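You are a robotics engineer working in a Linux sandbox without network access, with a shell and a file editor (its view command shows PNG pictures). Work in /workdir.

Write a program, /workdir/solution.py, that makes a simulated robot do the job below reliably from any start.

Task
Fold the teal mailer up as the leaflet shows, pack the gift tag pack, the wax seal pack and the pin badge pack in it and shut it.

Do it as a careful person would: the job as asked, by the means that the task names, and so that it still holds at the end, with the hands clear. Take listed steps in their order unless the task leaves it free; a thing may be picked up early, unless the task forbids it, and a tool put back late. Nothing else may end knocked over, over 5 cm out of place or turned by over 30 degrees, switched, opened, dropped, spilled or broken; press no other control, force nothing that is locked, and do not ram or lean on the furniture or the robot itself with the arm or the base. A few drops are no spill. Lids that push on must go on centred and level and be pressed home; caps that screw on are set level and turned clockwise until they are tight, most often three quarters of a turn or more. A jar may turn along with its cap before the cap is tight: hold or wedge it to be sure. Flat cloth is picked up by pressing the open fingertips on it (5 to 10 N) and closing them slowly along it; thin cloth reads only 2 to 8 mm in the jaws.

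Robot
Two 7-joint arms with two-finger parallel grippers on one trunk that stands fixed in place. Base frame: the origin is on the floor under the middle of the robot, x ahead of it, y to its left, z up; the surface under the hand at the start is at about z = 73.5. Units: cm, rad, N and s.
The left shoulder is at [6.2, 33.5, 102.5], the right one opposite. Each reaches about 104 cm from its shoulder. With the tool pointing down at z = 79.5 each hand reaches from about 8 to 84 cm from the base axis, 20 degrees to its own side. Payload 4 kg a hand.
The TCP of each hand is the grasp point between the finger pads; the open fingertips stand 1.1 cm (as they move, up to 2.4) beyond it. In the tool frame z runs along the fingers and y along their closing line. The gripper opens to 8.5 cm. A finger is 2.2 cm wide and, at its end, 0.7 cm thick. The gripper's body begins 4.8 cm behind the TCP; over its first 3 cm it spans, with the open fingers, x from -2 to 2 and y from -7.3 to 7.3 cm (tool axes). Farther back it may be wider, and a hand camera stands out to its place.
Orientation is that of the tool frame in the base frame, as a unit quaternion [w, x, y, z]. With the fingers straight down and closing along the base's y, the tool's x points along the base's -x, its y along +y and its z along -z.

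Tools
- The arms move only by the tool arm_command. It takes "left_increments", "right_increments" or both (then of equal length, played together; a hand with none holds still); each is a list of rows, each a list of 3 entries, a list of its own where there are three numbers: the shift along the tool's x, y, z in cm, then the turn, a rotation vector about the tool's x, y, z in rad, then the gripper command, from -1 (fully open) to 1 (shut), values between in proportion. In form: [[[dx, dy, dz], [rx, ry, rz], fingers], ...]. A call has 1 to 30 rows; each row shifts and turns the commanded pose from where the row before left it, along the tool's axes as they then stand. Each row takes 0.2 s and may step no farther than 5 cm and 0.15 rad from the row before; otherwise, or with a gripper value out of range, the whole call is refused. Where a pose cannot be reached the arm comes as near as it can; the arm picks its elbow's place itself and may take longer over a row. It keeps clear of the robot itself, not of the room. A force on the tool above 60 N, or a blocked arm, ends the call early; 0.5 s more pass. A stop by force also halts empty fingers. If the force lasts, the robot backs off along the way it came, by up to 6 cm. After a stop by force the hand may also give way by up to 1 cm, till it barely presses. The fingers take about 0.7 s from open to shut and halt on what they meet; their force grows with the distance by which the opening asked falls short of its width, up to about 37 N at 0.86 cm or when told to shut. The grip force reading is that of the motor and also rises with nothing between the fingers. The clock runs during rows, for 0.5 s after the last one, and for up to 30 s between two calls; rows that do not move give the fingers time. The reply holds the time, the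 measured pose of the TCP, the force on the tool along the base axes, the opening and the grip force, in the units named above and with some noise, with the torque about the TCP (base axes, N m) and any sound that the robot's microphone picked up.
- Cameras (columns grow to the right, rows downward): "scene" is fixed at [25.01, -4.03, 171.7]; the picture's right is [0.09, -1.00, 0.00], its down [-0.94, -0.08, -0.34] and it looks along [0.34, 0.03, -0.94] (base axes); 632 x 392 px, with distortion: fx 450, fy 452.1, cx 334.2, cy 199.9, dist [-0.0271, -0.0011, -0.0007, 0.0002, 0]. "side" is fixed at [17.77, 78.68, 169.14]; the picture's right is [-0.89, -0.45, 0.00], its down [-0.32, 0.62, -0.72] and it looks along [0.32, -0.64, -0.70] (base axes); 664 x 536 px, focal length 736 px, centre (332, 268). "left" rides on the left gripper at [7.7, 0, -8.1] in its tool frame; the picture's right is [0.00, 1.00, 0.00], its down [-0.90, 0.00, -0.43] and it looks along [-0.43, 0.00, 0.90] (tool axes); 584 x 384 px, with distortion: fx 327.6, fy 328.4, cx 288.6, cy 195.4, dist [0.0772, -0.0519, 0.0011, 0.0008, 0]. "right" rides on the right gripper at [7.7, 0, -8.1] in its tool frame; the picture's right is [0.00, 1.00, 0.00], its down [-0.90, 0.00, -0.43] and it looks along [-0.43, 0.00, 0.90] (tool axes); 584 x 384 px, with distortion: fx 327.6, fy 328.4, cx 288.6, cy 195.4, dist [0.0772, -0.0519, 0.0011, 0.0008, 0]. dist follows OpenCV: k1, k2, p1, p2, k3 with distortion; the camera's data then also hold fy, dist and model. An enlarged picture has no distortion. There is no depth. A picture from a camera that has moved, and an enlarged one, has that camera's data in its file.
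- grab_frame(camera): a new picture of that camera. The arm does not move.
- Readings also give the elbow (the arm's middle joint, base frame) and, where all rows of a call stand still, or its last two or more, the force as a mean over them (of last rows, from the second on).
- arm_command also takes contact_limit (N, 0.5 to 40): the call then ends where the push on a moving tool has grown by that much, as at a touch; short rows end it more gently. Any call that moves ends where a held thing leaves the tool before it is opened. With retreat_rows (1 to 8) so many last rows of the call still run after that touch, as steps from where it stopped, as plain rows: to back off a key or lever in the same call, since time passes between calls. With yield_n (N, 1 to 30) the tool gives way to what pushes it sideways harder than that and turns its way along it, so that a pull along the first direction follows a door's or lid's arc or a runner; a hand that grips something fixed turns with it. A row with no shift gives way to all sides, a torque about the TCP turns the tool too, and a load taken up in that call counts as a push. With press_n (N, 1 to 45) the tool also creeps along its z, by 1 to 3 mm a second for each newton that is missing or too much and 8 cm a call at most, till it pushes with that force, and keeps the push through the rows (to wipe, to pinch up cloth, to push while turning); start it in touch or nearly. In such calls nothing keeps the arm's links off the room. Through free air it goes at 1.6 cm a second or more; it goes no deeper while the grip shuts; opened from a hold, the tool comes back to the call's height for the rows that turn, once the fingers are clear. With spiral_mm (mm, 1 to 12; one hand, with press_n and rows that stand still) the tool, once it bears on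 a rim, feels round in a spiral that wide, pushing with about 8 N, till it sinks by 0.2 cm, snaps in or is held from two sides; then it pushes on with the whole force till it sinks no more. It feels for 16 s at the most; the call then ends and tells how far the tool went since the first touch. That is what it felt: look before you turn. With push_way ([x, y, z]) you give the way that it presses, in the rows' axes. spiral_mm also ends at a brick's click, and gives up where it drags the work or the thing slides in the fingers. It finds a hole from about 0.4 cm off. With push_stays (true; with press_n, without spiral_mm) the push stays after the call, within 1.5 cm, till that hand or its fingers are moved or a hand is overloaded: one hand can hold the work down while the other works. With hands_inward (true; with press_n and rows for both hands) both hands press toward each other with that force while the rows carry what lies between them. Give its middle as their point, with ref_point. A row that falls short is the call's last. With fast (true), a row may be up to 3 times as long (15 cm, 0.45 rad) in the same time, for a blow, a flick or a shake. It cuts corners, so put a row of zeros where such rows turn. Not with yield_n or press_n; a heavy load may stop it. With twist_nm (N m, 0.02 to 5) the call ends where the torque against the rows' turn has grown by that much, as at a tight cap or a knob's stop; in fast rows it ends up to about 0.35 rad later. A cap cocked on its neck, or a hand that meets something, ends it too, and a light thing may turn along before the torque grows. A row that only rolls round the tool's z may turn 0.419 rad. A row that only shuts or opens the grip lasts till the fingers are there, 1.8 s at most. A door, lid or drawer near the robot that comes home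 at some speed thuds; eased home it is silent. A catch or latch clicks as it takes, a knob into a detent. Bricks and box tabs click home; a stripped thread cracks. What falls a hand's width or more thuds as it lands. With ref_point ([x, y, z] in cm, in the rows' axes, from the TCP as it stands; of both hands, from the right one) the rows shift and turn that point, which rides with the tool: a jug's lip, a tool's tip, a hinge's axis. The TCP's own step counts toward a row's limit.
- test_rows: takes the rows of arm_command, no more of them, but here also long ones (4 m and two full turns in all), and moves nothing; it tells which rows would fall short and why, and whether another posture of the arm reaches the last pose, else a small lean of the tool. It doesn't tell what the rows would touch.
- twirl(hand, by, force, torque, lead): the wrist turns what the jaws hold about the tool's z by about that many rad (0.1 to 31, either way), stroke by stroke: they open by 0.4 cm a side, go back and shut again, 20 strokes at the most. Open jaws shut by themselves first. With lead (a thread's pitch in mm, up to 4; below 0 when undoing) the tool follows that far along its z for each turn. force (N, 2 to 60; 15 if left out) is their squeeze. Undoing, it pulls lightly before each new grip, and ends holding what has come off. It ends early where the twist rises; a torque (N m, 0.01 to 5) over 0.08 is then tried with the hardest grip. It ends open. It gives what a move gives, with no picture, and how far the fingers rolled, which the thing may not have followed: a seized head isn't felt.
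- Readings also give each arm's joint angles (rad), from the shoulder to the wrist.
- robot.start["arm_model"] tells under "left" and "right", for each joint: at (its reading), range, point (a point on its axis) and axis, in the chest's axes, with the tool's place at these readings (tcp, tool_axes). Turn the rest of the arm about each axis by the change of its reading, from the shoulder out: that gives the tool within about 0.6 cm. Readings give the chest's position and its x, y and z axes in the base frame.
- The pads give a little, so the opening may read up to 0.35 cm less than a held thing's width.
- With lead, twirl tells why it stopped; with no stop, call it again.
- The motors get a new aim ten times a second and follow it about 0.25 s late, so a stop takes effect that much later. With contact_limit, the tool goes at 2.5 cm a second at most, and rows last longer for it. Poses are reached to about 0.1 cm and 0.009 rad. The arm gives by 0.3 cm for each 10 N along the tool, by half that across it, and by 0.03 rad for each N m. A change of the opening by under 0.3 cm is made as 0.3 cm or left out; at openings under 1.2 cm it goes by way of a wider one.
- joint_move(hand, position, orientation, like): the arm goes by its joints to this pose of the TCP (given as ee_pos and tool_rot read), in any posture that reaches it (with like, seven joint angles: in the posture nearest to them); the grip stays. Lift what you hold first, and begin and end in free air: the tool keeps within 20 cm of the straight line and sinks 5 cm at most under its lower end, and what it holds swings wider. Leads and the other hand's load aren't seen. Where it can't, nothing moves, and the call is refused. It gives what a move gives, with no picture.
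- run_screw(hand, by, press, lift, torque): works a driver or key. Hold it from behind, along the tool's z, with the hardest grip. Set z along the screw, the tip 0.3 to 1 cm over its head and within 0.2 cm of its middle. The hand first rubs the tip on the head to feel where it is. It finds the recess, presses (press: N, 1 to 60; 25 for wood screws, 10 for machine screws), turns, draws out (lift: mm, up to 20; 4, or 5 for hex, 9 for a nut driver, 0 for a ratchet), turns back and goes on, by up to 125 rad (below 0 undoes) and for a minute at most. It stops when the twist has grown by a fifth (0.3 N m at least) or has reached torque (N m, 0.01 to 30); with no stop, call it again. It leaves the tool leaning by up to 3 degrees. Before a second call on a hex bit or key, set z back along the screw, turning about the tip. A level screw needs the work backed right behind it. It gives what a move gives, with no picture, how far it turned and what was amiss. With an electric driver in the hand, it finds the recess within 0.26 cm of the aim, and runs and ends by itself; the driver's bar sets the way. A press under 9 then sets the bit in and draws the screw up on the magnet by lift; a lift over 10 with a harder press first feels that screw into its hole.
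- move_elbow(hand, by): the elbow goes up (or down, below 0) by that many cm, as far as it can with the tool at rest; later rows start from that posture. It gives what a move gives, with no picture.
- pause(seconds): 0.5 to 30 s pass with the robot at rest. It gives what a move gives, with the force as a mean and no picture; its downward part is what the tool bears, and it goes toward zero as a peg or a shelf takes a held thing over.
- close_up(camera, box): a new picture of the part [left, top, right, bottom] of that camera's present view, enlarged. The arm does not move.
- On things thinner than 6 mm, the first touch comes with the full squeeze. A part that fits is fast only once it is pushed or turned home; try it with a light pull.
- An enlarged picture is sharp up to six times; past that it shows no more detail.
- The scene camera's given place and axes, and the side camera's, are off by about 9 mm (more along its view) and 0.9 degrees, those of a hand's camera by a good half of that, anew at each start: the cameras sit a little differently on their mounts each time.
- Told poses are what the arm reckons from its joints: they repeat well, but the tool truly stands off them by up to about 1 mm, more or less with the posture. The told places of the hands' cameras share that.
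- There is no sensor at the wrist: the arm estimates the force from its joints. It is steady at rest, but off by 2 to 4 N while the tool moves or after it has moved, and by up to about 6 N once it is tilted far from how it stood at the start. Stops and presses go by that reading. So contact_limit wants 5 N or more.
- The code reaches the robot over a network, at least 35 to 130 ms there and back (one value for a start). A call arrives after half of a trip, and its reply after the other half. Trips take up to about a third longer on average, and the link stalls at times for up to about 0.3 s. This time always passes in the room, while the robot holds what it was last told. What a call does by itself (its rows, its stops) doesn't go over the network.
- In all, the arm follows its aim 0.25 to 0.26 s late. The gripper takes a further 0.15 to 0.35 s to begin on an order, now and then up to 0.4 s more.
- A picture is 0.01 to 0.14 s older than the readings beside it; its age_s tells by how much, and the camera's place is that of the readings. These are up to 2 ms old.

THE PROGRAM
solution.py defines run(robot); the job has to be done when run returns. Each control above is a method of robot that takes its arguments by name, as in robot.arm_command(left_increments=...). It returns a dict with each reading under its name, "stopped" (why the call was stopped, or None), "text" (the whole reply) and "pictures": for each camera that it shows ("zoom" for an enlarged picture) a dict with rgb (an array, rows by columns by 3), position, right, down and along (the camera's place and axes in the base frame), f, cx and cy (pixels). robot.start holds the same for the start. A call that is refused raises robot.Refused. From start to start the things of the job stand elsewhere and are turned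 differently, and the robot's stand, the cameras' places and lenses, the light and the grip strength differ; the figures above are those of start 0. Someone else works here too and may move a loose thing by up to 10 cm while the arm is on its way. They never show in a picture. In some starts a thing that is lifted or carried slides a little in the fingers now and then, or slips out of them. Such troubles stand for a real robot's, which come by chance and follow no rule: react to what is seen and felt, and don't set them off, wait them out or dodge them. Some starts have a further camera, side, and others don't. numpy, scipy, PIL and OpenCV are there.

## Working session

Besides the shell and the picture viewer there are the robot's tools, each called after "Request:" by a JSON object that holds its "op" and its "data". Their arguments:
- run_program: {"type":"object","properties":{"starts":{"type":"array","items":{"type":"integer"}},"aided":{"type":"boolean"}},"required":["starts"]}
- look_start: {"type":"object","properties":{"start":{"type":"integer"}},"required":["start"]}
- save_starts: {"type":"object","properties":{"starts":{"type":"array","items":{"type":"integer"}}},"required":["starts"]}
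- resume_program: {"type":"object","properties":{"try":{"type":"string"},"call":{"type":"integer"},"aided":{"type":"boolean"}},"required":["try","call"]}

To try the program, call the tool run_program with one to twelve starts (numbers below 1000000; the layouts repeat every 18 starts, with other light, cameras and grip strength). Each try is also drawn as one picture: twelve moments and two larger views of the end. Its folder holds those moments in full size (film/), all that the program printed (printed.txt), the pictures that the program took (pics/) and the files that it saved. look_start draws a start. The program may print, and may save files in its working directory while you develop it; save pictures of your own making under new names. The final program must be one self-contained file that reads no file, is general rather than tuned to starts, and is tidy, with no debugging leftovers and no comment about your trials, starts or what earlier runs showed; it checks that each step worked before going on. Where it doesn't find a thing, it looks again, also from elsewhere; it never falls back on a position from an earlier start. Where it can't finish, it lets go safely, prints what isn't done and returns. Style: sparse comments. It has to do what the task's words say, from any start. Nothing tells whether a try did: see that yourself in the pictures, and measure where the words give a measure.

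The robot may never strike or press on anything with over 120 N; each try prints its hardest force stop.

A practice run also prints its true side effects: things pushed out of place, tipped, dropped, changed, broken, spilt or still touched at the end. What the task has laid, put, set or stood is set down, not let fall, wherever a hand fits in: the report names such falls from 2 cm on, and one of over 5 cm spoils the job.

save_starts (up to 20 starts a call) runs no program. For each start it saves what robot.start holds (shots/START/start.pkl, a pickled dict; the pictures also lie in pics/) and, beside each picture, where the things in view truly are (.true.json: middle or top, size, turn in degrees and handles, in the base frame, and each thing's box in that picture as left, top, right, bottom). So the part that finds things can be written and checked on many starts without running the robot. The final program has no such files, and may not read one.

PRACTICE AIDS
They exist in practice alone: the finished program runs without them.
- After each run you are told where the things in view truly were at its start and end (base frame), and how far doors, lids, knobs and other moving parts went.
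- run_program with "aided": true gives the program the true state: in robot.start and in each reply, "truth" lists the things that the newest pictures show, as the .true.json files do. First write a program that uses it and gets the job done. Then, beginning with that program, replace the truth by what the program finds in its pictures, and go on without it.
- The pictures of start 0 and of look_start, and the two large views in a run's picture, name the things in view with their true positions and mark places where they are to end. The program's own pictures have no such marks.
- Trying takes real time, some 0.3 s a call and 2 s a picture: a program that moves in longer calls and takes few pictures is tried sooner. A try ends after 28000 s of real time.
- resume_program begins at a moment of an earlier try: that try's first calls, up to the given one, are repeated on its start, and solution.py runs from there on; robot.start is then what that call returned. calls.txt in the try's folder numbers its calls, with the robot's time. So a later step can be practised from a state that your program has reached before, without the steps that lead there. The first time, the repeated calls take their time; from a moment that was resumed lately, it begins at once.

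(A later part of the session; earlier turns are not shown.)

Request:
{"op": "run_program", "data": {"starts": [12,37,39,41,42,43,45,46], "aided": true}}

```text
start 12: the program ran to its end; ended at 542 s after 336 calls; force stops 0; side effects: none; picture: runs/024_start12/film.png
truly, at the start (base frame, cm): teal mailer middle [59.0, -0.1, 73.6], turned -110.0 degrees; gift tag pack middle [78.3, 25.8, 74.3], turned -11.0 degrees; teal mailer inside top [59.4, -0.3, 73.8], turned -110.0 degrees; wax seal pack middle [64.7, -27.5, 74.3], turned -43.0 degrees; pin badge pack middle [79.3, -24.2, 74.3], turned 23.0 degrees; teal mailer left front ear middle [54.7, 13.9, 73.6], turned to -0.0 degrees (shut 90.0, open 0.0); teal mailer left outer wall middle [63.3, 11.6, 73.6], turned to -0.0 degrees (shut 90.0, open 0.0); teal mailer front wall middle [50.5, 3.0, 73.6], turned to 0.0 degrees (shut 90.0, open 0.0); teal mailer left wall top middle [64.5, 14.9, 73.6], turned to 0.0 degrees (shut 90.0, open 0.0); teal mailer left inner wall middle [65.7, 18.1, 73.6], turned to 0.0 degrees (shut 90.0, open 0.0); teal mailer right inner wall middle [52.3, -18.3, 73.6], turned to 0.0 degrees (shut 90.0, open 0.0); teal mailer left back ear middle [71.4, 7.7, 73.6], turned to 0.0 degrees (shut 90.0, open 0.0); teal mailer right wall top middle [53.5, -15.1, 73.6], turned to 0.0 degrees (shut 90.0, open 0.0); folded white t-shirt middle [62.1, -45.9, 78.7], turned -90.0 degrees; teal mailer right outer wall middle [54.7, -11.8, 73.6], turned to -0.0 degrees (shut 90.0, open 0.0); teal mailer right front ear middle [46.6, -7.9, 73.6], turned to -0.0 degrees (shut 90.0, open 0.0)
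truly, at the end (base frame, cm): teal mailer middle [53.2, -2.1, 73.6], turned -91.0 degrees; gift tag pack middle [53.7, -1.8, 74.6], turned -2.0 degrees; wax seal pack middle [53.7, -2.4, 76.2], turned -1.0 degrees; pin badge pack middle [53.9, -2.0, 77.8], turned 179.0 degrees; teal mailer right wall top middle [53.0, -11.2, 80.0], turned to 80.0 degrees (shut 90.0, open 0.0); teal mailer left wall top middle [53.4, 6.9, 80.0], turned to 79.9 degrees (shut 90.0, open 0.0); teal mailer right outer wall middle [53.0, -11.5, 76.8], turned to 89.6 degrees (shut 90.0, open 0.0); teal mailer left outer wall middle [53.4, 7.2, 76.8], turned to 89.6 degrees (shut 90.0, open 0.0); teal mailer right front ear middle [49.7, -11.1, 76.7], turned to 89.5 degrees (shut 90.0, open 0.0); teal mailer right inner wall middle [53.0, -10.8, 77.0], turned to 99.2 degrees (shut 90.0, open 0.0); teal mailer left front ear middle [50.1, 6.9, 76.7], turned to 89.5 degrees (shut 90.0, open 0.0); teal mailer left inner wall middle [53.4, 6.5, 77.0], turned to 99.3 degrees (shut 90.0, open 0.0); teal mailer right lid wing middle [53.1, -9.8, 77.4], turned to 103.3 degrees (shut 90.0, open 0.0); teal mailer left lid wing middle [53.4, 5.5, 77.4], turned to 103.2 degrees (shut 90.0, open 0.0); teal mailer left back ear middle [56.6, 6.8, 76.6], turned to 89.5 degrees (shut 90.0, open 0.0); teal mailer right back ear middle [56.2, -11.2, 76.6], turned to 89.5 degrees (shut 90.0, open 0.0)
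truly, parts that move: teal mailer left front ear turns from 90 (shut) to 0 (open) degrees: -0 at the start, -40.4 to 172 on the way, 89.5 at the end; teal mailer left outer wall turns from 90 (shut) to 0 (open) degrees: -0 at the start, -10.2 to 90.4 on the way, 89.6 at the end; teal mailer front wall turns from 90 (shut) to 0 (open) degrees: 0 at the start, 0 to 153.6 on the way, 89.3 at the end; teal mailer left wall top turns from 90 (shut) to 0 (open) degrees: 0 at the start, 0 to 99.5 on the way, 79.9 at the end; teal mailer left inner wall turns from 90 (shut) to 0 (open) degrees: 0 at the start, 0 to 110.1 on the way, 99.3 at the end; teal mailer right inner wall turns from 90 (shut) to 0 (open) degrees: 0 at the start, 0 to 109.5 on the way, 99.2 at the end; teal mailer left back ear turns from 90 (shut) to 0 (open) degrees: 0 at the start, -30.5 to 170.4 on the way, 89.5 at the end; teal mailer right wall top turns from 90 (shut) to 0 (open) degrees: 0 at the start, -0.3 to 98.9 on the way, 80 at the end

start 37: the program ran to its end; ended at 464 s after 291 calls; force stops 0; side effects: none; picture: runs/024_start37/film.png
truly, at the start (base frame, cm): teal mailer middle [61.4, 2.6, 73.6], turned -65.0 degrees; gift tag pack middle [55.3, 30.1, 74.3], turned 140.0 degrees; teal mailer inside top [61.7, 2.8, 73.8], turned -65.0 degrees; wax seal pack middle [48.6, -21.6, 74.3], turned 86.0 degrees; pin badge pack middle [71.3, -25.1, 74.3], turned 167.0 degrees; teal mailer left front ear middle [48.4, 9.3, 73.6], turned to -0.0 degrees (shut 90.0, open 0.0); teal mailer right front ear middle [58.3, -11.7, 73.6], turned to -0.0 degrees (shut 90.0, open 0.0); teal mailer left wall top middle [54.6, 17.1, 73.6], turned to 0.0 degrees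 (shut 90.0, open 0.0); teal mailer left inner wall middle [53.1, 20.2, 73.6], turned to 0.0 degrees (shut 90.0, open 0.0); teal mailer left outer wall middle [56.1, 13.9, 73.6], turned to -0.0 degrees (shut 90.0, open 0.0); teal mailer front wall middle [53.2, -1.2, 73.6], turned to 0.0 degrees (shut 90.0, open 0.0); teal mailer right wall top middle [68.2, -11.8, 73.6], turned to 0.0 degrees (shut 90.0, open 0.0); teal mailer right outer wall middle [66.7, -8.7, 73.6], turned to -0.0 degrees (shut 90.0, open 0.0); teal mailer right inner wall middle [69.7, -14.9, 73.6], turned to 0.0 degrees (shut 90.0, open 0.0); teal mailer left back ear middle [64.5, 16.9, 73.6], turned to 0.0 degrees (shut 90.0, open 0.0); folded white t-shirt middle [62.1, -45.9, 78.7], turned -90.0 degrees
truly, at the end (base frame, cm): teal mailer middle [52.7, 2.5, 73.6], turned -92.0 degrees; gift tag pack middle [53.4, 2.7, 74.6], turned -2.0 degrees; teal mailer inside top [53.1, 2.5, 73.8], turned -92.0 degrees; wax seal pack middle [53.2, 2.2, 76.2], turned 178.0 degrees; pin badge pack middle [53.4, 2.4, 77.8], turned 178.0 degrees; teal mailer right wall top middle [52.4, -6.5, 80.0], turned to 80.6 degrees (shut 90.0, open 0.0); teal mailer left wall top middle [53.1, 11.5, 80.0], turned to 79.8 degrees (shut 90.0, open 0.0); teal mailer right outer wall middle [52.4, -6.9, 76.8], turned to 89.6 degrees (shut 90.0, open 0.0); teal mailer left outer wall middle [53.1, 11.8, 76.8], turned to 89.6 degrees (shut 90.0, open 0.0); teal mailer left front ear middle [49.8, 11.6, 76.7], turned to 89.5 degrees (shut 90.0, open 0.0); teal mailer right inner wall middle [52.4, -6.1, 77.0], turned to 98.7 degrees (shut 90.0, open 0.0); teal mailer right front ear middle [49.1, -6.4, 76.7], turned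 to 89.5 degrees (shut 90.0, open 0.0); teal mailer left inner wall middle [53.1, 11.1, 77.0], turned to 99.4 degrees (shut 90.0, open 0.0); teal mailer left lid wing middle [53.1, 10.6, 77.4], turned to 91.1 degrees (shut 90.0, open 0.0); teal mailer right lid wing middle [52.5, -5.2, 77.4], turned to 102.8 degrees (shut 90.0, open 0.0); teal mailer right back ear middle [55.6, -6.6, 76.6], turned to 89.5 degrees (shut 90.0, open 0.0)
truly, parts that move: teal mailer left front ear turns from 90 (shut) to 0 (open) degrees: -0 at the start, -42.4 to 172 on the way, 89.5 at the end; teal mailer right front ear turns from 90 (shut) to 0 (open) degrees: -0 at the start, -42.4 to 172 on the way, 89.5 at the end; teal mailer left wall top turns from 90 (shut) to 0 (open) degrees: 0 at the start, 0 to 98.7 on the way, 79.8 at the end; teal mailer left inner wall turns from 90 (shut) to 0 (open) degrees: 0 at the start, 0 to 110.2 on the way, 99.4 at the end; teal mailer left outer wall turns from 90 (shut) to 0 (open) degrees: -0 at the start, -11.7 to 90.4 on the way, 89.6 at the end; teal mailer front wall turns from 90 (shut) to 0 (open) degrees: 0 at the start, 0 to 153.5 on the way, 89.2 at the end; teal mailer right wall top turns from 90 (shut) to 0 (open) degrees: 0 at the start, -0.5 to 98.1 on the way, 80.6 at the end; teal mailer right outer wall turns from 90 (shut) to 0 (open) degrees: -0 at the start, -0.1 to 90.9 on the way, 89.6 at the end

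start 39: the program ran to its end; ended at 482 s after 311 calls; force stops 0; side effects: none; picture: runs/024_start39/film.png
truly, at the start (base frame, cm): teal mailer middle [54.8, -1.0, 73.6], turned -91.0 degrees; gift tag pack middle [45.9, 23.3, 74.3], turned 98.0 degrees; teal mailer inside top [55.2, -1.0, 73.8], turned -91.0 degrees; wax seal pack middle [45.0, -24.2, 74.3], turned 81.0 degrees; pin badge pack middle [75.5, -23.2, 74.3], turned 86.0 degrees; teal mailer left inner wall middle [55.2, 18.4, 73.6], turned to 0.0 degrees (shut 90.0, open 0.0); teal mailer left wall top middle [55.2, 15.0, 73.6], turned to 0.0 degrees (shut 90.0, open 0.0); folded white t-shirt middle [57.1, -45.9, 78.7], turned -90.0 degrees; teal mailer left outer wall middle [55.1, 11.5, 73.6], turned to -0.0 degrees (shut 90.0, open 0.0); teal mailer left front ear middle [46.1, 10.8, 73.6], turned to -0.0 degrees (shut 90.0, open 0.0); teal mailer right inner wall middle [54.4, -20.4, 73.6], turned to 0.0 degrees (shut 90.0, open 0.0); folded white t-shirt middle [57.7, -46.5, 76.6], turned -89.0 degrees; teal mailer right wall top middle [54.4, -17.0, 73.6], turned to 0.0 degrees (shut 90.0, open 0.0); teal mailer left back ear middle [64.0, 10.4, 73.6], turned to 0.0 degrees (shut 90.0, open 0.0); folded white t-shirt middle [58.0, -46.1, 74.5], turned -91.0 degrees; teal mailer right outer wall middle [54.5, -13.5, 73.6], turned to -0.0 degrees (shut 90.0, open 0.0)
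truly, at the end (base frame, cm): teal mailer middle [50.0, -1.2, 73.6], turned -91.0 degrees; gift tag pack middle [50.7, -0.9, 74.6], turned -1.0 degrees; teal mailer inside top [50.4, -1.2, 73.8], turned -91.0 degrees; wax seal pack middle [50.9, -1.4, 76.2], turned 180.0 degrees; pin badge pack middle [50.6, -1.2, 77.8], turned 179.0 degrees; teal mailer right wall top middle [49.9, -10.2, 80.0], turned to 80.1 degrees (shut 90.0, open 0.0); teal mailer left wall top middle [50.1, 7.8, 80.0], turned to 81.0 degrees (shut 90.0, open 0.0); teal mailer right outer wall middle [49.9, -10.5, 76.8], turned to 89.6 degrees (shut 90.0, open 0.0); teal mailer left outer wall middle [50.1, 8.2, 76.8], turned to 89.6 degrees (shut 90.0, open 0.0); teal mailer right front ear middle [46.6, -10.2, 76.7], turned to 89.5 degrees (shut 90.0, open 0.0); teal mailer right inner wall middle [49.9, -9.8, 77.0], turned to 99.2 degrees (shut 90.0, open 0.0); teal mailer left inner wall middle [50.1, 7.5, 77.0], turned to 98.2 degrees (shut 90.0, open 0.0); teal mailer left front ear middle [46.8, 7.9, 76.7], turned to 89.5 degrees (shut 90.0, open 0.0); teal mailer left lid wing middle [50.1, 7.0, 77.4], turned to 90.6 degrees (shut 90.0, open 0.0); teal mailer right lid wing middle [50.0, -8.9, 77.4], turned to 102.8 degrees (shut 90.0, open 0.0); teal mailer right back ear middle [53.1, -10.2, 76.6], turned to 89.5 degrees (shut 90.0, open 0.0)
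truly, parts that move: teal mailer left inner wall turns from 90 (shut) to 0 (open) degrees: 0 at the start, 0 to 106.6 on the way, 98.2 at the end; teal mailer left wall top turns from 90 (shut) to 0 (open) degrees: 0 at the start, 0 to 99.5 on the way, 81 at the end; teal mailer left outer wall turns from 90 (shut) to 0 (open) degrees: -0 at the start, -8.8 to 90.4 on the way, 89.6 at the end; teal mailer left front ear turns from 90 (shut) to 0 (open) degrees: -0 at the start, -37.6 to 172 on the way, 89.5 at the end; teal mailer right inner wall turns from 90 (shut) to 0 (open) degrees: 0 at the start, 0 to 110.2 on the way, 99.2 at the end; teal mailer right wall top turns from 90 (shut) to 0 (open) degrees: 0 at the start, -0.6 to 98.1 on the way, 80.1 at the end; teal mailer left back ear turns from 90 (shut) to 0 (open) degrees: 0 at the start, -29.5 to 167.6 on the way, 89.5 at the end; teal mailer right outer wall turns from 90 (shut) to 0 (open) degrees: -0 at the start, -0.1 to 91 on the way, 89.6 at the end

start 41: the program ran to its end; ended at 497 s after 302 calls; force stops 0; side effects: none; picture: runs/024_start41/film.png
truly, at the start (base frame, cm): teal mailer middle [54.4, 0.6, 73.6], turned -115.0 degrees; gift tag pack middle [50.4, 27.6, 74.3], turned -156.0 degrees; teal mailer inside top [54.8, 0.5, 73.8], turned -115.0 degrees; wax seal pack middle [64.9, -25.0, 74.3], turned 179.0 degrees; pin badge pack middle [81.4, -25.2, 74.3], turned -20.0 degrees; teal mailer right inner wall middle [46.3, -17.0, 73.6], turned to 0.0 degrees (shut 90.0, open 0.0); teal mailer right wall top middle [47.7, -13.9, 73.6], turned to 0.0 degrees (shut 90.0, open 0.0); folded white t-shirt middle [57.1, -45.9, 78.7], turned -90.0 degrees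; teal mailer right outer wall middle [49.2, -10.7, 73.6], turned to -0.0 degrees (shut 90.0, open 0.0); teal mailer right back ear middle [57.7, -13.7, 73.6], turned to 0.0 degrees (shut 90.0, open 0.0); folded white t-shirt middle [57.7, -46.5, 76.6], turned -89.0 degrees; teal mailer left front ear middle [51.2, 14.9, 73.6], turned to -0.0 degrees (shut 90.0, open 0.0); teal mailer right front ear middle [41.5, -6.2, 73.6], turned to -0.0 degrees (shut 90.0, open 0.0); teal mailer right lid wing middle [66.4, -16.5, 73.6], turned to 0.0 degrees (shut 90.0, open 0.0); folded white t-shirt middle [58.0, -46.0, 74.5], turned -91.0 degrees; teal mailer front wall middle [46.2, 4.4, 73.6], turned to 0.0 degrees (shut 90.0, open 0.0)
truly, at the end (base frame, cm): teal mailer middle [49.6, -0.2, 73.6], turned -90.0 degrees; gift tag pack middle [50.2, 0.1, 74.6], turned 180.0 degrees; teal mailer inside top [50.0, -0.2, 73.8], turned -90.0 degrees; wax seal pack middle [50.3, -0.4, 76.2], turned -179.0 degrees; pin badge pack middle [50.4, -0.2, 77.8], turned 1.0 degrees; teal mailer right wall top middle [49.6, -9.2, 80.0], turned to 80.3 degrees (shut 90.0, open 0.0); teal mailer left wall top middle [49.6, 8.9, 80.0], turned to 80.3 degrees (shut 90.0, open 0.0); teal mailer right outer wall middle [49.6, -9.5, 76.8], turned to 89.6 degrees (shut 90.0, open 0.0); teal mailer left outer wall middle [49.6, 9.2, 76.8], turned to 89.6 degrees (shut 90.0, open 0.0); teal mailer right front ear middle [46.3, -9.2, 76.7], turned to 89.5 degrees (shut 90.0, open 0.0); teal mailer right inner wall middle [49.6, -8.8, 77.0], turned to 98.9 degrees (shut 90.0, open 0.0); teal mailer left inner wall middle [49.6, 8.5, 77.0], turned to 99.0 degrees (shut 90.0, open 0.0); teal mailer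 left front ear middle [46.3, 8.8, 76.7], turned to 89.5 degrees (shut 90.0, open 0.0); teal mailer left lid wing middle [49.6, 8.0, 77.4], turned to 91.3 degrees (shut 90.0, open 0.0); teal mailer right lid wing middle [49.7, -7.8, 77.4], turned to 102.8 degrees (shut 90.0, open 0.0); teal mailer left back ear middle [52.8, 8.9, 76.6], turned to 89.5 degrees (shut 90.0, open 0.0)
truly, parts that move: teal mailer right inner wall turns from 90 (shut) to 0 (open) degrees: 0 at the start, 0 to 101.9 on the way, 98.9 at the end; teal mailer right wall top turns from 90 (shut) to 0 (open) degrees: 0 at the start, -0.6 to 98.2 on the way, 80.3 at the end; teal mailer right outer wall turns from 90 (shut) to 0 (open) degrees: -0 at the start, -0.1 to 90.9 on the way, 89.6 at the end; teal mailer right back ear turns from 90 (shut) to 0 (open) degrees: 0 at the start, -35.4 to 168.5 on the way, 89.5 at the end; teal mailer left front ear turns from 90 (shut) to 0 (open) degrees: -0 at the start, -39.5 to 172 on the way, 89.5 at the end; teal mailer right front ear turns from 90 (shut) to 0 (open) degrees: -0 at the start, -39.5 to 172 on the way, 89.5 at the end; teal mailer right lid wing turns from 90 (shut) to 0 (open) degrees: 0 at the start, 0 to 172 on the way, 102.8 at the end; teal mailer front wall turns from 90 (shut) to 0 (open) degrees: 0 at the start, 0 to 153.1 on the way, 89.2 at the end

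start 42: the program ran to its end; ended at 470 s after 307 calls; force stops 0; side effects: none; picture: runs/024_start42/film.png
truly, at the start (base frame, cm): teal mailer middle [56.0, 4.6, 73.6], turned -84.0 degrees; gift tag pack middle [66.2, 27.4, 74.3], turned -81.0 degrees; teal mailer inside top [56.4, 4.6, 73.8], turned -84.0 degrees; wax seal pack middle [65.1, -24.0, 74.3], turned -29.0 degrees; pin badge pack middle [78.5, -13.6, 74.3], turned -56.0 degrees; teal mailer left inner wall middle [54.0, 23.9, 73.6], turned to 0.0 degrees (shut 90.0, open 0.0); teal mailer left wall top middle [54.3, 20.5, 73.6], turned to 0.0 degrees (shut 90.0, open 0.0); teal mailer left front ear middle [45.9, 15.2, 73.6], turned to -0.0 degrees (shut 90.0, open 0.0); teal mailer left outer wall middle [54.7, 17.0, 73.6], turned to -0.0 degrees (shut 90.0, open 0.0); teal mailer left back ear middle [63.7, 17.0, 73.6], turned to 0.0 degrees (shut 90.0, open 0.0); teal mailer right front ear middle [48.3, -7.9, 73.6], turned to -0.0 degrees (shut 90.0, open 0.0); teal mailer front wall middle [47.0, 3.6, 73.6], turned to 0.0 degrees (shut 90.0, open 0.0); teal mailer right wall top middle [57.6, -11.3, 73.6], turned to 0.0 degrees (shut 90.0, open 0.0); teal mailer right inner wall middle [58.0, -14.8, 73.6], turned to 0.0 degrees (shut 90.0, open 0.0); teal mailer right outer wall middle [57.3, -7.9, 73.6], turned to -0.0 degrees (shut 90.0, open 0.0); teal mailer back wall middle [65.0, 5.5, 73.6], turned to -0.0 degrees (shut 90.0, open 0.0)
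truly, at the end (base frame, cm): teal mailer middle [53.1, 4.2, 73.6], turned -90.0 degrees; gift tag pack middle [53.8, 4.5, 74.6], turned -179.0 degrees; teal mailer inside top [53.5, 4.2, 73.8], turned -90.0 degrees; wax seal pack middle [53.8, 3.9, 76.2], turned 1.0 degrees; pin badge pack middle [53.9, 3.9, 77.8], turned 1.0 degrees; teal mailer right wall top middle [53.2, -4.9, 80.0], turned to 80.2 degrees (shut 90.0, open 0.0); teal mailer left wall top middle [53.1, 13.2, 80.0], turned to 80.1 degrees (shut 90.0, open 0.0); teal mailer right outer wall middle [53.2, -5.2, 76.8], turned to 89.6 degrees (shut 90.0, open 0.0); teal mailer left outer wall middle [53.1, 13.5, 76.8], turned to 89.6 degrees (shut 90.0, open 0.0); teal mailer right front ear middle [49.9, -4.9, 76.7], turned to 89.5 degrees (shut 90.0, open 0.0); teal mailer right inner wall middle [53.2, -4.5, 77.0], turned to 99.1 degrees (shut 90.0, open 0.0); teal mailer left front ear middle [49.8, 13.2, 76.7], turned to 89.5 degrees (shut 90.0, open 0.0); teal mailer left inner wall middle [53.1, 12.8, 77.0], turned to 99.2 degrees (shut 90.0, open 0.0); teal mailer left lid wing middle [53.2, 12.3, 77.4], turned to 92.3 degrees (shut 90.0, open 0.0); teal mailer right lid wing middle [53.2, -3.5, 77.4], turned to 102.8 degrees (shut 90.0, open 0.0); teal mailer right back ear middle [56.4, -4.8, 76.6], turned to 89.5 degrees (shut 90.0, open 0.0)
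truly, parts that move: teal mailer left inner wall turns from 90 (shut) to 0 (open) degrees: 0 at the start, 0 to 108.4 on the way, 99.2 at the end; teal mailer left wall top turns from 90 (shut) to 0 (open) degrees: 0 at the start, 0 to 98.4 on the way, 80.1 at the end; teal mailer left front ear turns from 90 (shut) to 0 (open) degrees: -0 at the start, -37.2 to 172 on the way, 89.5 at the end; teal mailer left outer wall turns from 90 (shut) to 0 (open) degrees: -0 at the start, -9.5 to 90.4 on the way, 89.6 at the end; teal mailer left back ear turns from 90 (shut) to 0 (open) degrees: 0 at the start, -30.8 to 170.7 on the way, 89.5 at the end; teal mailer right front ear turns from 90 (shut) to 0 (open) degrees: -0 at the start, -37.3 to 171.7 on the way, 89.5 at the end; teal mailer front wall turns from 90 (shut) to 0 (open) degrees: 0 at the start, 0 to 152.8 on the way, 89.3 at the end; teal mailer right wall top turns from 90 (shut) to 0 (open) degrees: 0 at the start, -0.2 to 98.9 on the way, 80.2 at the end

start 43: the program ran to its end; ended at 593 s after 390 calls; force stops 0; side effects: none; picture: runs/024_start43/film.png
truly, at the start (base frame, cm): teal mailer middle [55.2, -11.8, 73.6], turned -77.0 degrees; gift tag pack middle [54.4, 20.5, 74.3], turned 126.0 degrees; teal mailer inside top [55.6, -11.7, 73.8], turned -77.0 degrees; wax seal pack middle [45.5, -33.2, 74.3], turned 98.0 degrees; pin badge pack middle [77.9, -27.4, 74.3], turned -29.0 degrees; teal mailer right inner wall middle [59.7, -30.7, 73.6], turned to 0.0 degrees (shut 90.0, open 0.0); teal mailer right wall top middle [58.9, -27.3, 73.6], turned to 0.0 degrees (shut 90.0, open 0.0); teal mailer right front ear middle [49.2, -25.1, 73.6], turned to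 -0.0 degrees (shut 90.0, open 0.0); folded white t-shirt middle [57.1, -50.9, 78.7], turned -90.0 degrees; teal mailer right outer wall middle [58.1, -23.9, 73.6], turned to -0.0 degrees (shut 90.0, open 0.0); teal mailer left inner wall middle [50.8, 7.1, 73.6], turned to 0.0 degrees (shut 90.0, open 0.0); teal mailer left wall top middle [51.6, 3.8, 73.6], turned to 0.0 degrees (shut 90.0, open 0.0); folded white t-shirt middle [57.7, -51.5, 76.6], turned -89.0 degrees; teal mailer left outer wall middle [52.4, 0.4, 73.6], turned to -0.0 degrees (shut 90.0, open 0.0); folded white t-shirt middle [58.0, -51.0, 74.5], turned -91.0 degrees; teal mailer left back ear middle [61.3, 1.6, 73.6], turned to 0.0 degrees (shut 90.0, open 0.0)
truly, at the end (base frame, cm): teal mailer middle [49.7, -7.4, 73.6], turned -91.0 degrees; gift tag pack middle [50.5, -7.3, 74.6], turned -1.0 degrees; teal mailer inside top [50.1, -7.4, 73.8], turned -91.0 degrees; wax seal pack middle [50.1, -7.8, 76.2], turned 179.0 degrees; pin badge pack middle [50.2, -7.7, 77.8], turned 0.0 degrees; teal mailer left wall top middle [49.8, 1.6, 80.0], turned to 80.1 degrees (shut 90.0, open 0.0); teal mailer right wall top middle [49.5, -16.4, 80.0], turned to 79.9 degrees (shut 90.0, open 0.0); teal mailer left outer wall middle [49.8, 2.0, 76.8], turned to 89.6 degrees (shut 90.0, open 0.0); teal mailer right outer wall middle [49.5, -16.7, 76.8], turned to 89.6 degrees (shut 90.0, open 0.0); teal mailer left front ear middle [46.5, 1.7, 76.7], turned to 89.5 degrees (shut 90.0, open 0.0); teal mailer left inner wall middle [49.8, 1.3, 77.0], turned to 99.1 degrees (shut 90.0, open 0.0); teal mailer left lid wing middle [49.8, 0.8, 77.4], turned to 90.5 degrees (shut 90.0, open 0.0); teal mailer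 right front ear middle [46.2, -16.3, 76.7], turned to 89.5 degrees (shut 90.0, open 0.0); teal mailer right inner wall middle [49.5, -16.0, 77.0], turned to 99.3 degrees (shut 90.0, open 0.0); teal mailer left back ear middle [53.0, 1.6, 76.6], turned to 89.5 degrees (shut 90.0, open 0.0); teal mailer right lid wing middle [49.6, -15.1, 77.4], turned to 102.8 degrees (shut 90.0, open 0.0)
truly, parts that move: teal mailer right inner wall turns from 90 (shut) to 0 (open) degrees: 0 at the start, 0 to 109.7 on the way, 99.3 at the end; teal mailer right wall top turns from 90 (shut) to 0 (open) degrees: 0 at the start, -0.5 to 98.3 on the way, 79.9 at the end; teal mailer right front ear turns from 90 (shut) to 0 (open) degrees: -0 at the start, -44.8 to 171.6 on the way, 89.5 at the end; teal mailer right outer wall turns from 90 (shut) to 0 (open) degrees: -0 at the start, -0.1 to 90.7 on the way, 89.6 at the end; teal mailer left inner wall turns from 90 (shut) to 0 (open) degrees: 0 at the start, 0 to 110 on the way, 99.1 at the end; teal mailer left wall top turns from 90 (shut) to 0 (open) degrees: 0 at the start, 0 to 99.5 on the way, 80.1 at the end; teal mailer left outer wall turns from 90 (shut) to 0 (open) degrees: -0 at the start, -11.2 to 90.4 on the way, 89.6 at the end; teal mailer left back ear turns from 90 (shut) to 0 (open) degrees: 0 at the start, -35.3 to 172 on the way, 89.5 at the end

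start 45: the program ran to its end; ended at 469 s after 283 calls; force stops 0; side effects: none; picture: runs/024_start45/film.png
truly, at the start (base frame, cm): teal mailer middle [49.4, -8.1, 73.6], turned -95.0 degrees; gift tag pack middle [73.8, 13.2, 74.3], turned 45.0 degrees; teal mailer inside top [49.8, -8.1, 73.8], turned -95.0 degrees; wax seal pack middle [62.0, -32.3, 74.3], turned 172.0 degrees; pin badge pack middle [77.8, -27.4, 74.3], turned 72.0 degrees; folded white t-shirt middle [57.1, -50.9, 78.7], turned -90.0 degrees; folded white t-shirt middle [57.7, -51.5, 76.6], turned -89.0 degrees; teal mailer right inner wall middle [47.6, -27.4, 73.6], turned to 0.0 degrees (shut 90.0, open 0.0); folded white t-shirt middle [58.0, -51.1, 74.5], turned -91.0 degrees; teal mailer right wall top middle [47.9, -24.0, 73.6], turned to 0.0 degrees (shut 90.0, open 0.0); teal mailer right outer wall middle [48.2, -20.5, 73.6], turned to -0.0 degrees (shut 90.0, open 0.0); teal mailer right back ear middle [57.2, -20.5, 73.6], turned to 0.0 degrees (shut 90.0, open 0.0); teal mailer left wall top middle [50.9, 7.8, 73.6], turned to 0.0 degrees (shut 90.0, open 0.0); teal mailer left front ear middle [41.6, 4.3, 73.6], turned to -0.0 degrees (shut 90.0, open 0.0); teal mailer left inner wall middle [51.2, 11.2, 73.6], turned to 0.0 degrees (shut 90.0, open 0.0); teal mailer left outer wall middle [50.5, 4.4, 73.6], turned to -0.0 degrees (shut 90.0, open 0.0)
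truly, at the end (base frame, cm): teal mailer middle [49.7, -7.9, 73.6], turned -89.0 degrees; gift tag pack middle [50.6, -7.8, 74.6], turned 0.0 degrees; teal mailer inside top [50.1, -7.9, 73.8], turned -89.0 degrees; wax seal pack middle [50.3, -8.2, 76.2], turned -179.0 degrees; pin badge pack middle [50.1, -8.1, 77.8], turned -179.0 degrees; teal mailer right wall top middle [49.8, -16.9, 80.0], turned to 80.8 degrees (shut 90.0, open 0.0); teal mailer left wall top middle [49.5, 1.1, 80.0], turned to 80.6 degrees (shut 90.0, open 0.0); teal mailer right outer wall middle [49.8, -17.2, 76.8], turned to 89.6 degrees (shut 90.0, open 0.0); teal mailer left outer wall middle [49.5, 1.5, 76.8], turned to 89.6 degrees (shut 90.0, open 0.0); teal mailer right front ear middle [46.5, -17.0, 76.7], turned to 89.5 degrees (shut 90.0, open 0.0); teal mailer right inner wall middle [49.8, -16.5, 77.0], turned to 98.5 degrees (shut 90.0, open 0.0); teal mailer left front ear middle [46.2, 1.1, 76.7], turned to 89.5 degrees (shut 90.0, open 0.0); teal mailer left inner wall middle [49.5, 0.7, 77.0], turned to 98.7 degrees (shut 90.0, open 0.0); teal mailer left lid wing middle [49.6, 0.3, 77.4], turned to 90.7 degrees (shut 90.0, open 0.0); teal mailer right lid wing middle [49.8, -15.6, 77.5], turned to 102.8 degrees (shut 90.0, open 0.0); teal mailer right back ear middle [53.0, -16.9, 76.6], turned to 89.5 degrees (shut 90.0, open 0.0)
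truly, parts that move: teal mailer right inner wall turns from 90 (shut) to 0 (open) degrees: 0 at the start, 0 to 104.5 on the way, 98.5 at the end; teal mailer right wall top turns from 90 (shut) to 0 (open) degrees: 0 at the start, -0.5 to 98.3 on the way, 80.8 at the end; teal mailer right outer wall turns from 90 (shut) to 0 (open) degrees: -0 at the start, -0.1 to 90.9 on the way, 89.6 at the end; teal mailer right back ear turns from 90 (shut) to 0 (open) degrees: 0 at the start, -36.9 to 170.7 on the way, 89.5 at the end; teal mailer left wall top turns from 90 (shut) to 0 (open) degrees: 0 at the start, 0 to 99.5 on the way, 80.6 at the end; teal mailer left front ear turns from 90 (shut) to 0 (open) degrees: -0 at the start, -38.6 to 169.8 on the way, 89.5 at the end; teal mailer left inner wall turns from 90 (shut) to 0 (open) degrees: 0 at the start, 0 to 109.5 on the way, 98.7 at the end; teal mailer left outer wall turns from 90 (shut) to 0 (open) degrees: -0 at the start, -10 to 90.4 on the way, 89.6 at the end

start 46: the program ran to its end; ended at 471 s after 291 calls; force stops 0; side effects: none; picture: runs/024_start46/film.png
truly, at the start (base frame, cm): teal mailer middle [49.5, -3.9, 73.6], turned -86.0 degrees; gift tag pack middle [40.7, 24.8, 74.3], turned 108.0 degrees; teal mailer inside top [49.9, -3.9, 73.8], turned -86.0 degrees; wax seal pack middle [38.9, -29.4, 74.3], turned -120.0 degrees; pin badge pack middle [73.0, -27.7, 74.3], turned -76.0 degrees; teal mailer right inner wall middle [50.9, -23.3, 73.6], turned to 0.0 degrees (shut 90.0, open 0.0); teal mailer right wall top middle [50.7, -19.9, 73.6], turned to 0.0 degrees (shut 90.0, open 0.0); teal mailer right outer wall middle [50.4, -16.4, 73.6], turned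 to -0.0 degrees (shut 90.0, open 0.0); teal mailer left inner wall middle [48.0, 15.4, 73.6], turned to 0.0 degrees (shut 90.0, open 0.0); teal mailer left wall top middle [48.3, 12.0, 73.6], turned to 0.0 degrees (shut 90.0, open 0.0); teal mailer right back ear middle [59.2, -14.9, 73.6], turned to 0.0 degrees (shut 90.0, open 0.0); teal mailer left outer wall middle [48.6, 8.5, 73.6], turned to -0.0 degrees (shut 90.0, open 0.0); teal mailer left back ear middle [57.5, 8.3, 73.6], turned to 0.0 degrees (shut 90.0, open 0.0); folded white t-shirt middle [52.1, -50.9, 78.7], turned -90.0 degrees; teal mailer right front ear middle [41.4, -16.2, 73.6], turned to -0.0 degrees (shut 90.0, open 0.0); teal mailer left front ear middle [39.7, 7.0, 73.6], turned to -0.0 degrees (shut 90.0, open 0.0)
truly, at the end (base frame, cm): teal mailer middle [47.1, -4.5, 73.6], turned -89.0 degrees; gift tag pack middle [47.6, -4.5, 74.6], turned 2.0 degrees; teal mailer inside top [47.5, -4.5, 73.8], turned -89.0 degrees; wax seal pack middle [47.5, -4.6, 76.2], turned 2.0 degrees; pin badge pack middle [47.7, -4.7, 77.8], turned 2.0 degrees; teal mailer right wall top middle [47.3, -13.5, 80.0], turned to 80.1 degrees (shut 90.0, open 0.0); teal mailer left wall top middle [46.9, 4.6, 80.0], turned to 80.8 degrees (shut 90.0, open 0.0); teal mailer right outer wall middle [47.3, -13.8, 76.8], turned to 89.6 degrees (shut 90.0, open 0.0); teal mailer left outer wall middle [46.9, 4.9, 76.8], turned to 89.6 degrees (shut 90.0, open 0.0); teal mailer right front ear middle [44.0, -13.6, 76.7], turned to 89.5 degrees (shut 90.0, open 0.0); teal mailer right inner wall middle [47.3, -13.1, 77.0], turned to 99.1 degrees (shut 90.0, open 0.0); teal mailer left front ear middle [43.6, 4.5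, 76.7], turned to 89.5 degrees (shut 90.0, open 0.0); teal mailer left inner wall middle [46.9, 4.2, 77.0], turned to 98.5 degrees (shut 90.0, open 0.0); teal mailer left lid wing middle [47.0, 3.7, 77.4], turned to 91.3 degrees (shut 90.0, open 0.0); teal mailer right lid wing middle [47.4, -12.1, 77.4], turned to 102.9 degrees (shut 90.0, open 0.0); teal mailer right back ear middle [50.5, -13.4, 76.6], turned to 89.5 degrees (shut 90.0, open 0.0)
truly, parts that move: teal mailer right inner wall turns from 90 (shut) to 0 (open) degrees: 0 at the start, 0 to 100.7 on the way, 99.1 at the end; teal mailer right wall top turns from 90 (shut) to 0 (open) degrees: 0 at the start, -0.3 to 98.4 on the way, 80.1 at the end; teal mailer right outer wall turns from 90 (shut) to 0 (open) degrees: -0 at the start, -0.1 to 91 on the way, 89.6 at the end; teal mailer left inner wall turns from 90 (shut) to 0 (open) degrees: 0 at the start, 0 to 106.6 on the way, 98.5 at the end; teal mailer left wall top turns from 90 (shut) to 0 (open) degrees: 0 at the start, 0 to 99.5 on the way, 80.8 at the end; teal mailer right back ear turns from 90 (shut) to 0 (open) degrees: 0 at the start, -31.3 to 171 on the way, 89.5 at the end; teal mailer left outer wall turns from 90 (shut) to 0 (open) degrees: -0 at the start, -9.6 to 90.5 on the way, 89.6 at the end; teal mailer left back ear turns from 90 (shut) to 0 (open) degrees: 0 at the start, -31.3 to 172 on the way, 89.5 at the end
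```

```bash
cd /workdir; cat > R <<'E'
#!/bin/sh
# digest of the logs of a run: R 024
for d in runs/$1_*; do echo "## $d: $(grep -E 'Trouble|REFUSED|Not done|thud|Error|The mailer' $d/log.txt $d/printed.txt -h | cut -c1-110 | tr '\n' ';')"; done
E
chmod +x R; ./R 024; for k in 'bw=8' 'fw=' 'tf=.*llw' 'lid='; do grep -h "^look.* $k" runs/024_*/log.txt | cut -c1-150; done; grep -h "shut.rise" runs/024_*/calls_full.txt | cut -c1-150
```

```text
## runs/024_start12: Trouble: no hold of the pack;Trouble: a flap of the lid is not folded;The mailer is folded, packed and shut.;
## runs/024_start37: The mailer is folded, packed and shut.;
## runs/024_start39: Trouble: stopped in row 14 (right hand): the held thing left the tool; the commanded pose is now the measured ;The mailer is folded, packed and shut.;
## runs/024_start41: The mailer is folded, packed and shut.;
## runs/024_start42: The mailer is folded, packed and shut.;
## runs/024_start43: Trouble: something lies under the pack;Trouble: stopped in row 5 (left hand): the held thing left the tool; the commanded pose is now the measured on;Trouble: no room beside the pack;Trouble: no room beside the pack;Trouble: no room beside the pack;The mailer is folded, packed and shut.;
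## runs/024_start45: The mailer is folded, packed and shut.;
## runs/024_start46: The mailer is folded, packed and shut.;
look #84 t=119 [51.4 -0.8  3.7] 0.74 bw=83 lbe=-15(-14) rbe=-15(-14) err[ 0.  -0.  -0.3] 
look #84 t=125 [51.   2.3  4.8] 0.86 bw=84 lbe=-16(-16) rbe=-15(-16) err[ 0.   0.2 -0.2] 
look #103 t=152 [50.3 -1.6  5.3] 0.86 bw=84 lbe=-14(-13) rbe=-15(-13) err[-0.  -0.   0.3] 
look #94 t=139 [49.5 -0.2  3. ] 0.76 bw=85 lbe=-15(-16) rbe=-15(-16) err[-0.  -0.1 -0. ] 
look #88 t=127 [51.8  3.7  7.8] 0.84 bw=83 lbe=-15(-14) rbe=-15(-14) err[ 0.1 -0.  -0.2] 
look #105 t=158 [50.1 -8.5  4.7] 0.83 bw=84 lbe=-15(-16) rbe=-15(-16) err[ 0.1 -0.3 -0.3] 
look #74 t=125 [49.4 -8.   3.2] 0.87 bw=84 lbe=-15(-17) rbe=-15(-17) err[-0.1 -0.1  0.2] 
look #74 t=114 [45.1 -4.7  7.2] 0.76 bw=81 lbe=-15(-15) rbe=-15(-15) err[-0.1 -0.   0.2] 
look #96 t=144 [51.6 -0.7  3.3] 0.66 fw=87(86) lfe=-20 rfe=-16(-20) err[0.  0.  0.3] 
look #96 t=151 [51.2  2.4  4.3] 0.82 fw=87(86) lfe=-21 rfe=-15(-20) err[-0.1  0.2 -0.7] 
look #115 t=177 [50.4 -1.4  4.9] 0.84 fw=86(85) lfe=-20 rfe=-16(-19) err[-0.1  0.1 -0.1] 
look #106 t=167 [49.7 -0.   2.8] 0.74 fw=87(86) lfe=-21 rfe=-16(-20) err[-0.  -0.  -0.2] 
look #110 t=166 [50.9  4.6  2.2] 0.85 fw=86(85) lfe=-19 rfe=-16(-18) err[0.1 0.1 0.2] 
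look #117 t=184 [50.2 -8.4  4.4] 0.78 fw=86(86) lfe=-21 rfe=-20(-21) err[ 0.1 -0.2  0.4] 
look #86 t=151 [49.7 -8.   2.7] 0.81 fw=85(86) lfe=-20 rfe=-10(-20) err[-0.  -0.2  0.7] rfe+10
look #96 t=155 [44.3 -3.9  2.1] 0.63 fw=86(85) lfe=-16 rfe=-16(-19) err[-0.  -0.   0.1] 
look #295 t=468 [52.4 -1.1 -1.3] 0.62 tf=50 llw=105(92) rlw=70(103) err[-0.1  0.2 -0.3] llw+13 rlw-33
look #303 t=479 [52.4 -1.2 -1.3] 0.70 tf=45 llw=110(92) rlw=80(103) err[-0.1  0.1 -0.3] llw+18 rlw-23
look #319 t=513 [52.6 -2.  -1.8] 0.60 tf=54 llw=105(104) rlw=105(104) err[-0.1  0.1 -0.8] 
look #274 t=436 [52.3  2.5 -1.6] 0.78 tf=49 llw=100(91) rlw=100(103) err[-0.1  0.2 -0.6] llw+9
look #291 t=463 [52.7  2.6 -2. ] 0.89 lid=84 tf=100 err[ 0.   0.1 -0. ] llw+9
look #293 t=455 [49.5 -1.1 -1.4] 0.79 tf=49 llw=95(91) rlw=100(103) err[-0.1  0.1 -0.4] 
look #285 t=469 [49.1 -0.1 -1.1] 0.68 tf=49 llw=100(91) rlw=100(103) err[-0.1  0.  -0.1] llw+8
look #302 t=496 [49.5 -0.2  0.3] 0.86 lid=85 tf=90 err[-0.1 -0.   0.3] llw+8
look #290 t=443 [52.6  4.1  0.7] 0.79 tf=49 llw=95(92) rlw=100(103) err[ 0.   0.  -0.3] 
look #373 t=565 [49.1 -7.5 -1. ] 0.78 tf=49 llw=95(91) rlw=105(103) err[-0.1 -0.2 -1. ] 
look #266 t=443 [49.1 -7.8  0.4] 0.79 tf=49 llw=95(91) rlw=100(103) err[-0.2 -0.   0.4] 
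look #274 t=445 [46.3 -4.4  1.3] 0.81 tf=49 llw=100(91) rlw=105(103) err[-0.1 -0.   0.3] llw+9
look #291 t=471 [47.  -4.5  1.6] 0.83 lid=85 tf=85 err[-0.1 -0.   0.6] llw+9
look #336 t=541 [53.2 -2.1 -1.1] 0.84 lid=84 tf=90 err[-0.   0.  -0.1] 
look #291 t=463 [52.7  2.6 -2. ] 0.89 lid=84 tf=100 err[ 0.   0.1 -0. ] llw+9
look #311 t=482 [49.9 -1.1 -0.5] 0.91 lid=85 tf=90 err[-0.1  0.1  0.5] 
look #302 t=496 [49.5 -0.2  0.3] 0.86 lid=85 tf=90 err[-0.1 -0.   0.3] llw+8
look #307 t=470 [53.2  4.2  0.3] 0.84 lid=86 tf=90 err[ 0.1 -0.   0.3] 
look #390 t=592 [49.7 -7.6 -0.6] 0.77 lid=84 tf=85 err[-0.  -0.2  0.4] 
look #283 t=469 [49.5 -8.   1.1] 0.81 lid=85 tf=90 err[-0.2 -0.1  0.1] 
look #291 t=471 [47.  -4.5  1.6] 0.83 lid=85 tf=85 err[-0.1 -0.   0.6] llw+9
#331 shut.rise t=535.5 [53.2,-2.1,-1] bw=91 fw=89 lbe=90 lfe=90 liw=99 llw=103 low=90 lwt=80 lid=91 rwt=80 tf=88 |r [49.7  2.1 85.8] F[-1  0 -1] w4.6 
#286 shut.rise t=457.7 [52.7,2.5,-2] bw=91 fw=89 lwt=80 lid=91 rbe=90 rfe=90 riw=99 rlw=103 row=90 rwt=81 tf=88 |l [49.1 -1.4 86.2] F[-2  2  0] w4.64 
#306 shut.rise t=476.5 [50.0,-1.2,-1] bw=91 fw=89 lbe=90 lfe=90 liw=98 llw=91 low=90 lwt=81 lid=91 rwt=80 tf=88 |r [46.5  3.  86.2] F[1 1 0] w4.64 g0.
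#297 shut.rise t=490.8 [49.6,-0.2,0] bw=91 fw=89 lbe=90 lfe=90 liw=99 llw=91 low=90 lwt=80 lid=91 rwt=80 tf=88 |r [46.   3.9 85.8] F[ 0  1 -2] w4.6 g0
#302 shut.rise t=464.6 [53.1,4.2,0] bw=91 fw=89 lwt=80 lid=91 rbe=90 rfe=90 riw=99 rlw=103 row=90 rwt=80 tf=88 |l [49.6  0.1 86.3] F[ 3 -1  0] w4.6 g0
#385 shut.rise t=586.9 [49.7,-7.4,-1] bw=91 fw=89 lbe=90 lfe=90 liw=99 llw=90 low=90 lwt=80 lid=91 rwt=80 tf=88 |r [46.1 -3.4 86.3] F[-2  0  1] w4.61 
#278 shut.rise t=463.3 [49.7,-7.9,1] bw=91 fw=89 lbe=90 lfe=90 liw=99 llw=91 low=90 lwt=81 lid=91 rwt=81 tf=89 |r [46.  -3.9 86.4] F[1 2 1] w4.6 g0.0
#286 shut.rise t=465.5 [47.1,-4.5,1] bw=91 fw=89 lbe=90 lfe=90 liw=98 llw=91 low=90 lwt=81 lid=91 rwt=80 tf=88 |r [43.2 -0.4 85.9] F[ 1 -2  1] w4.64 g
```

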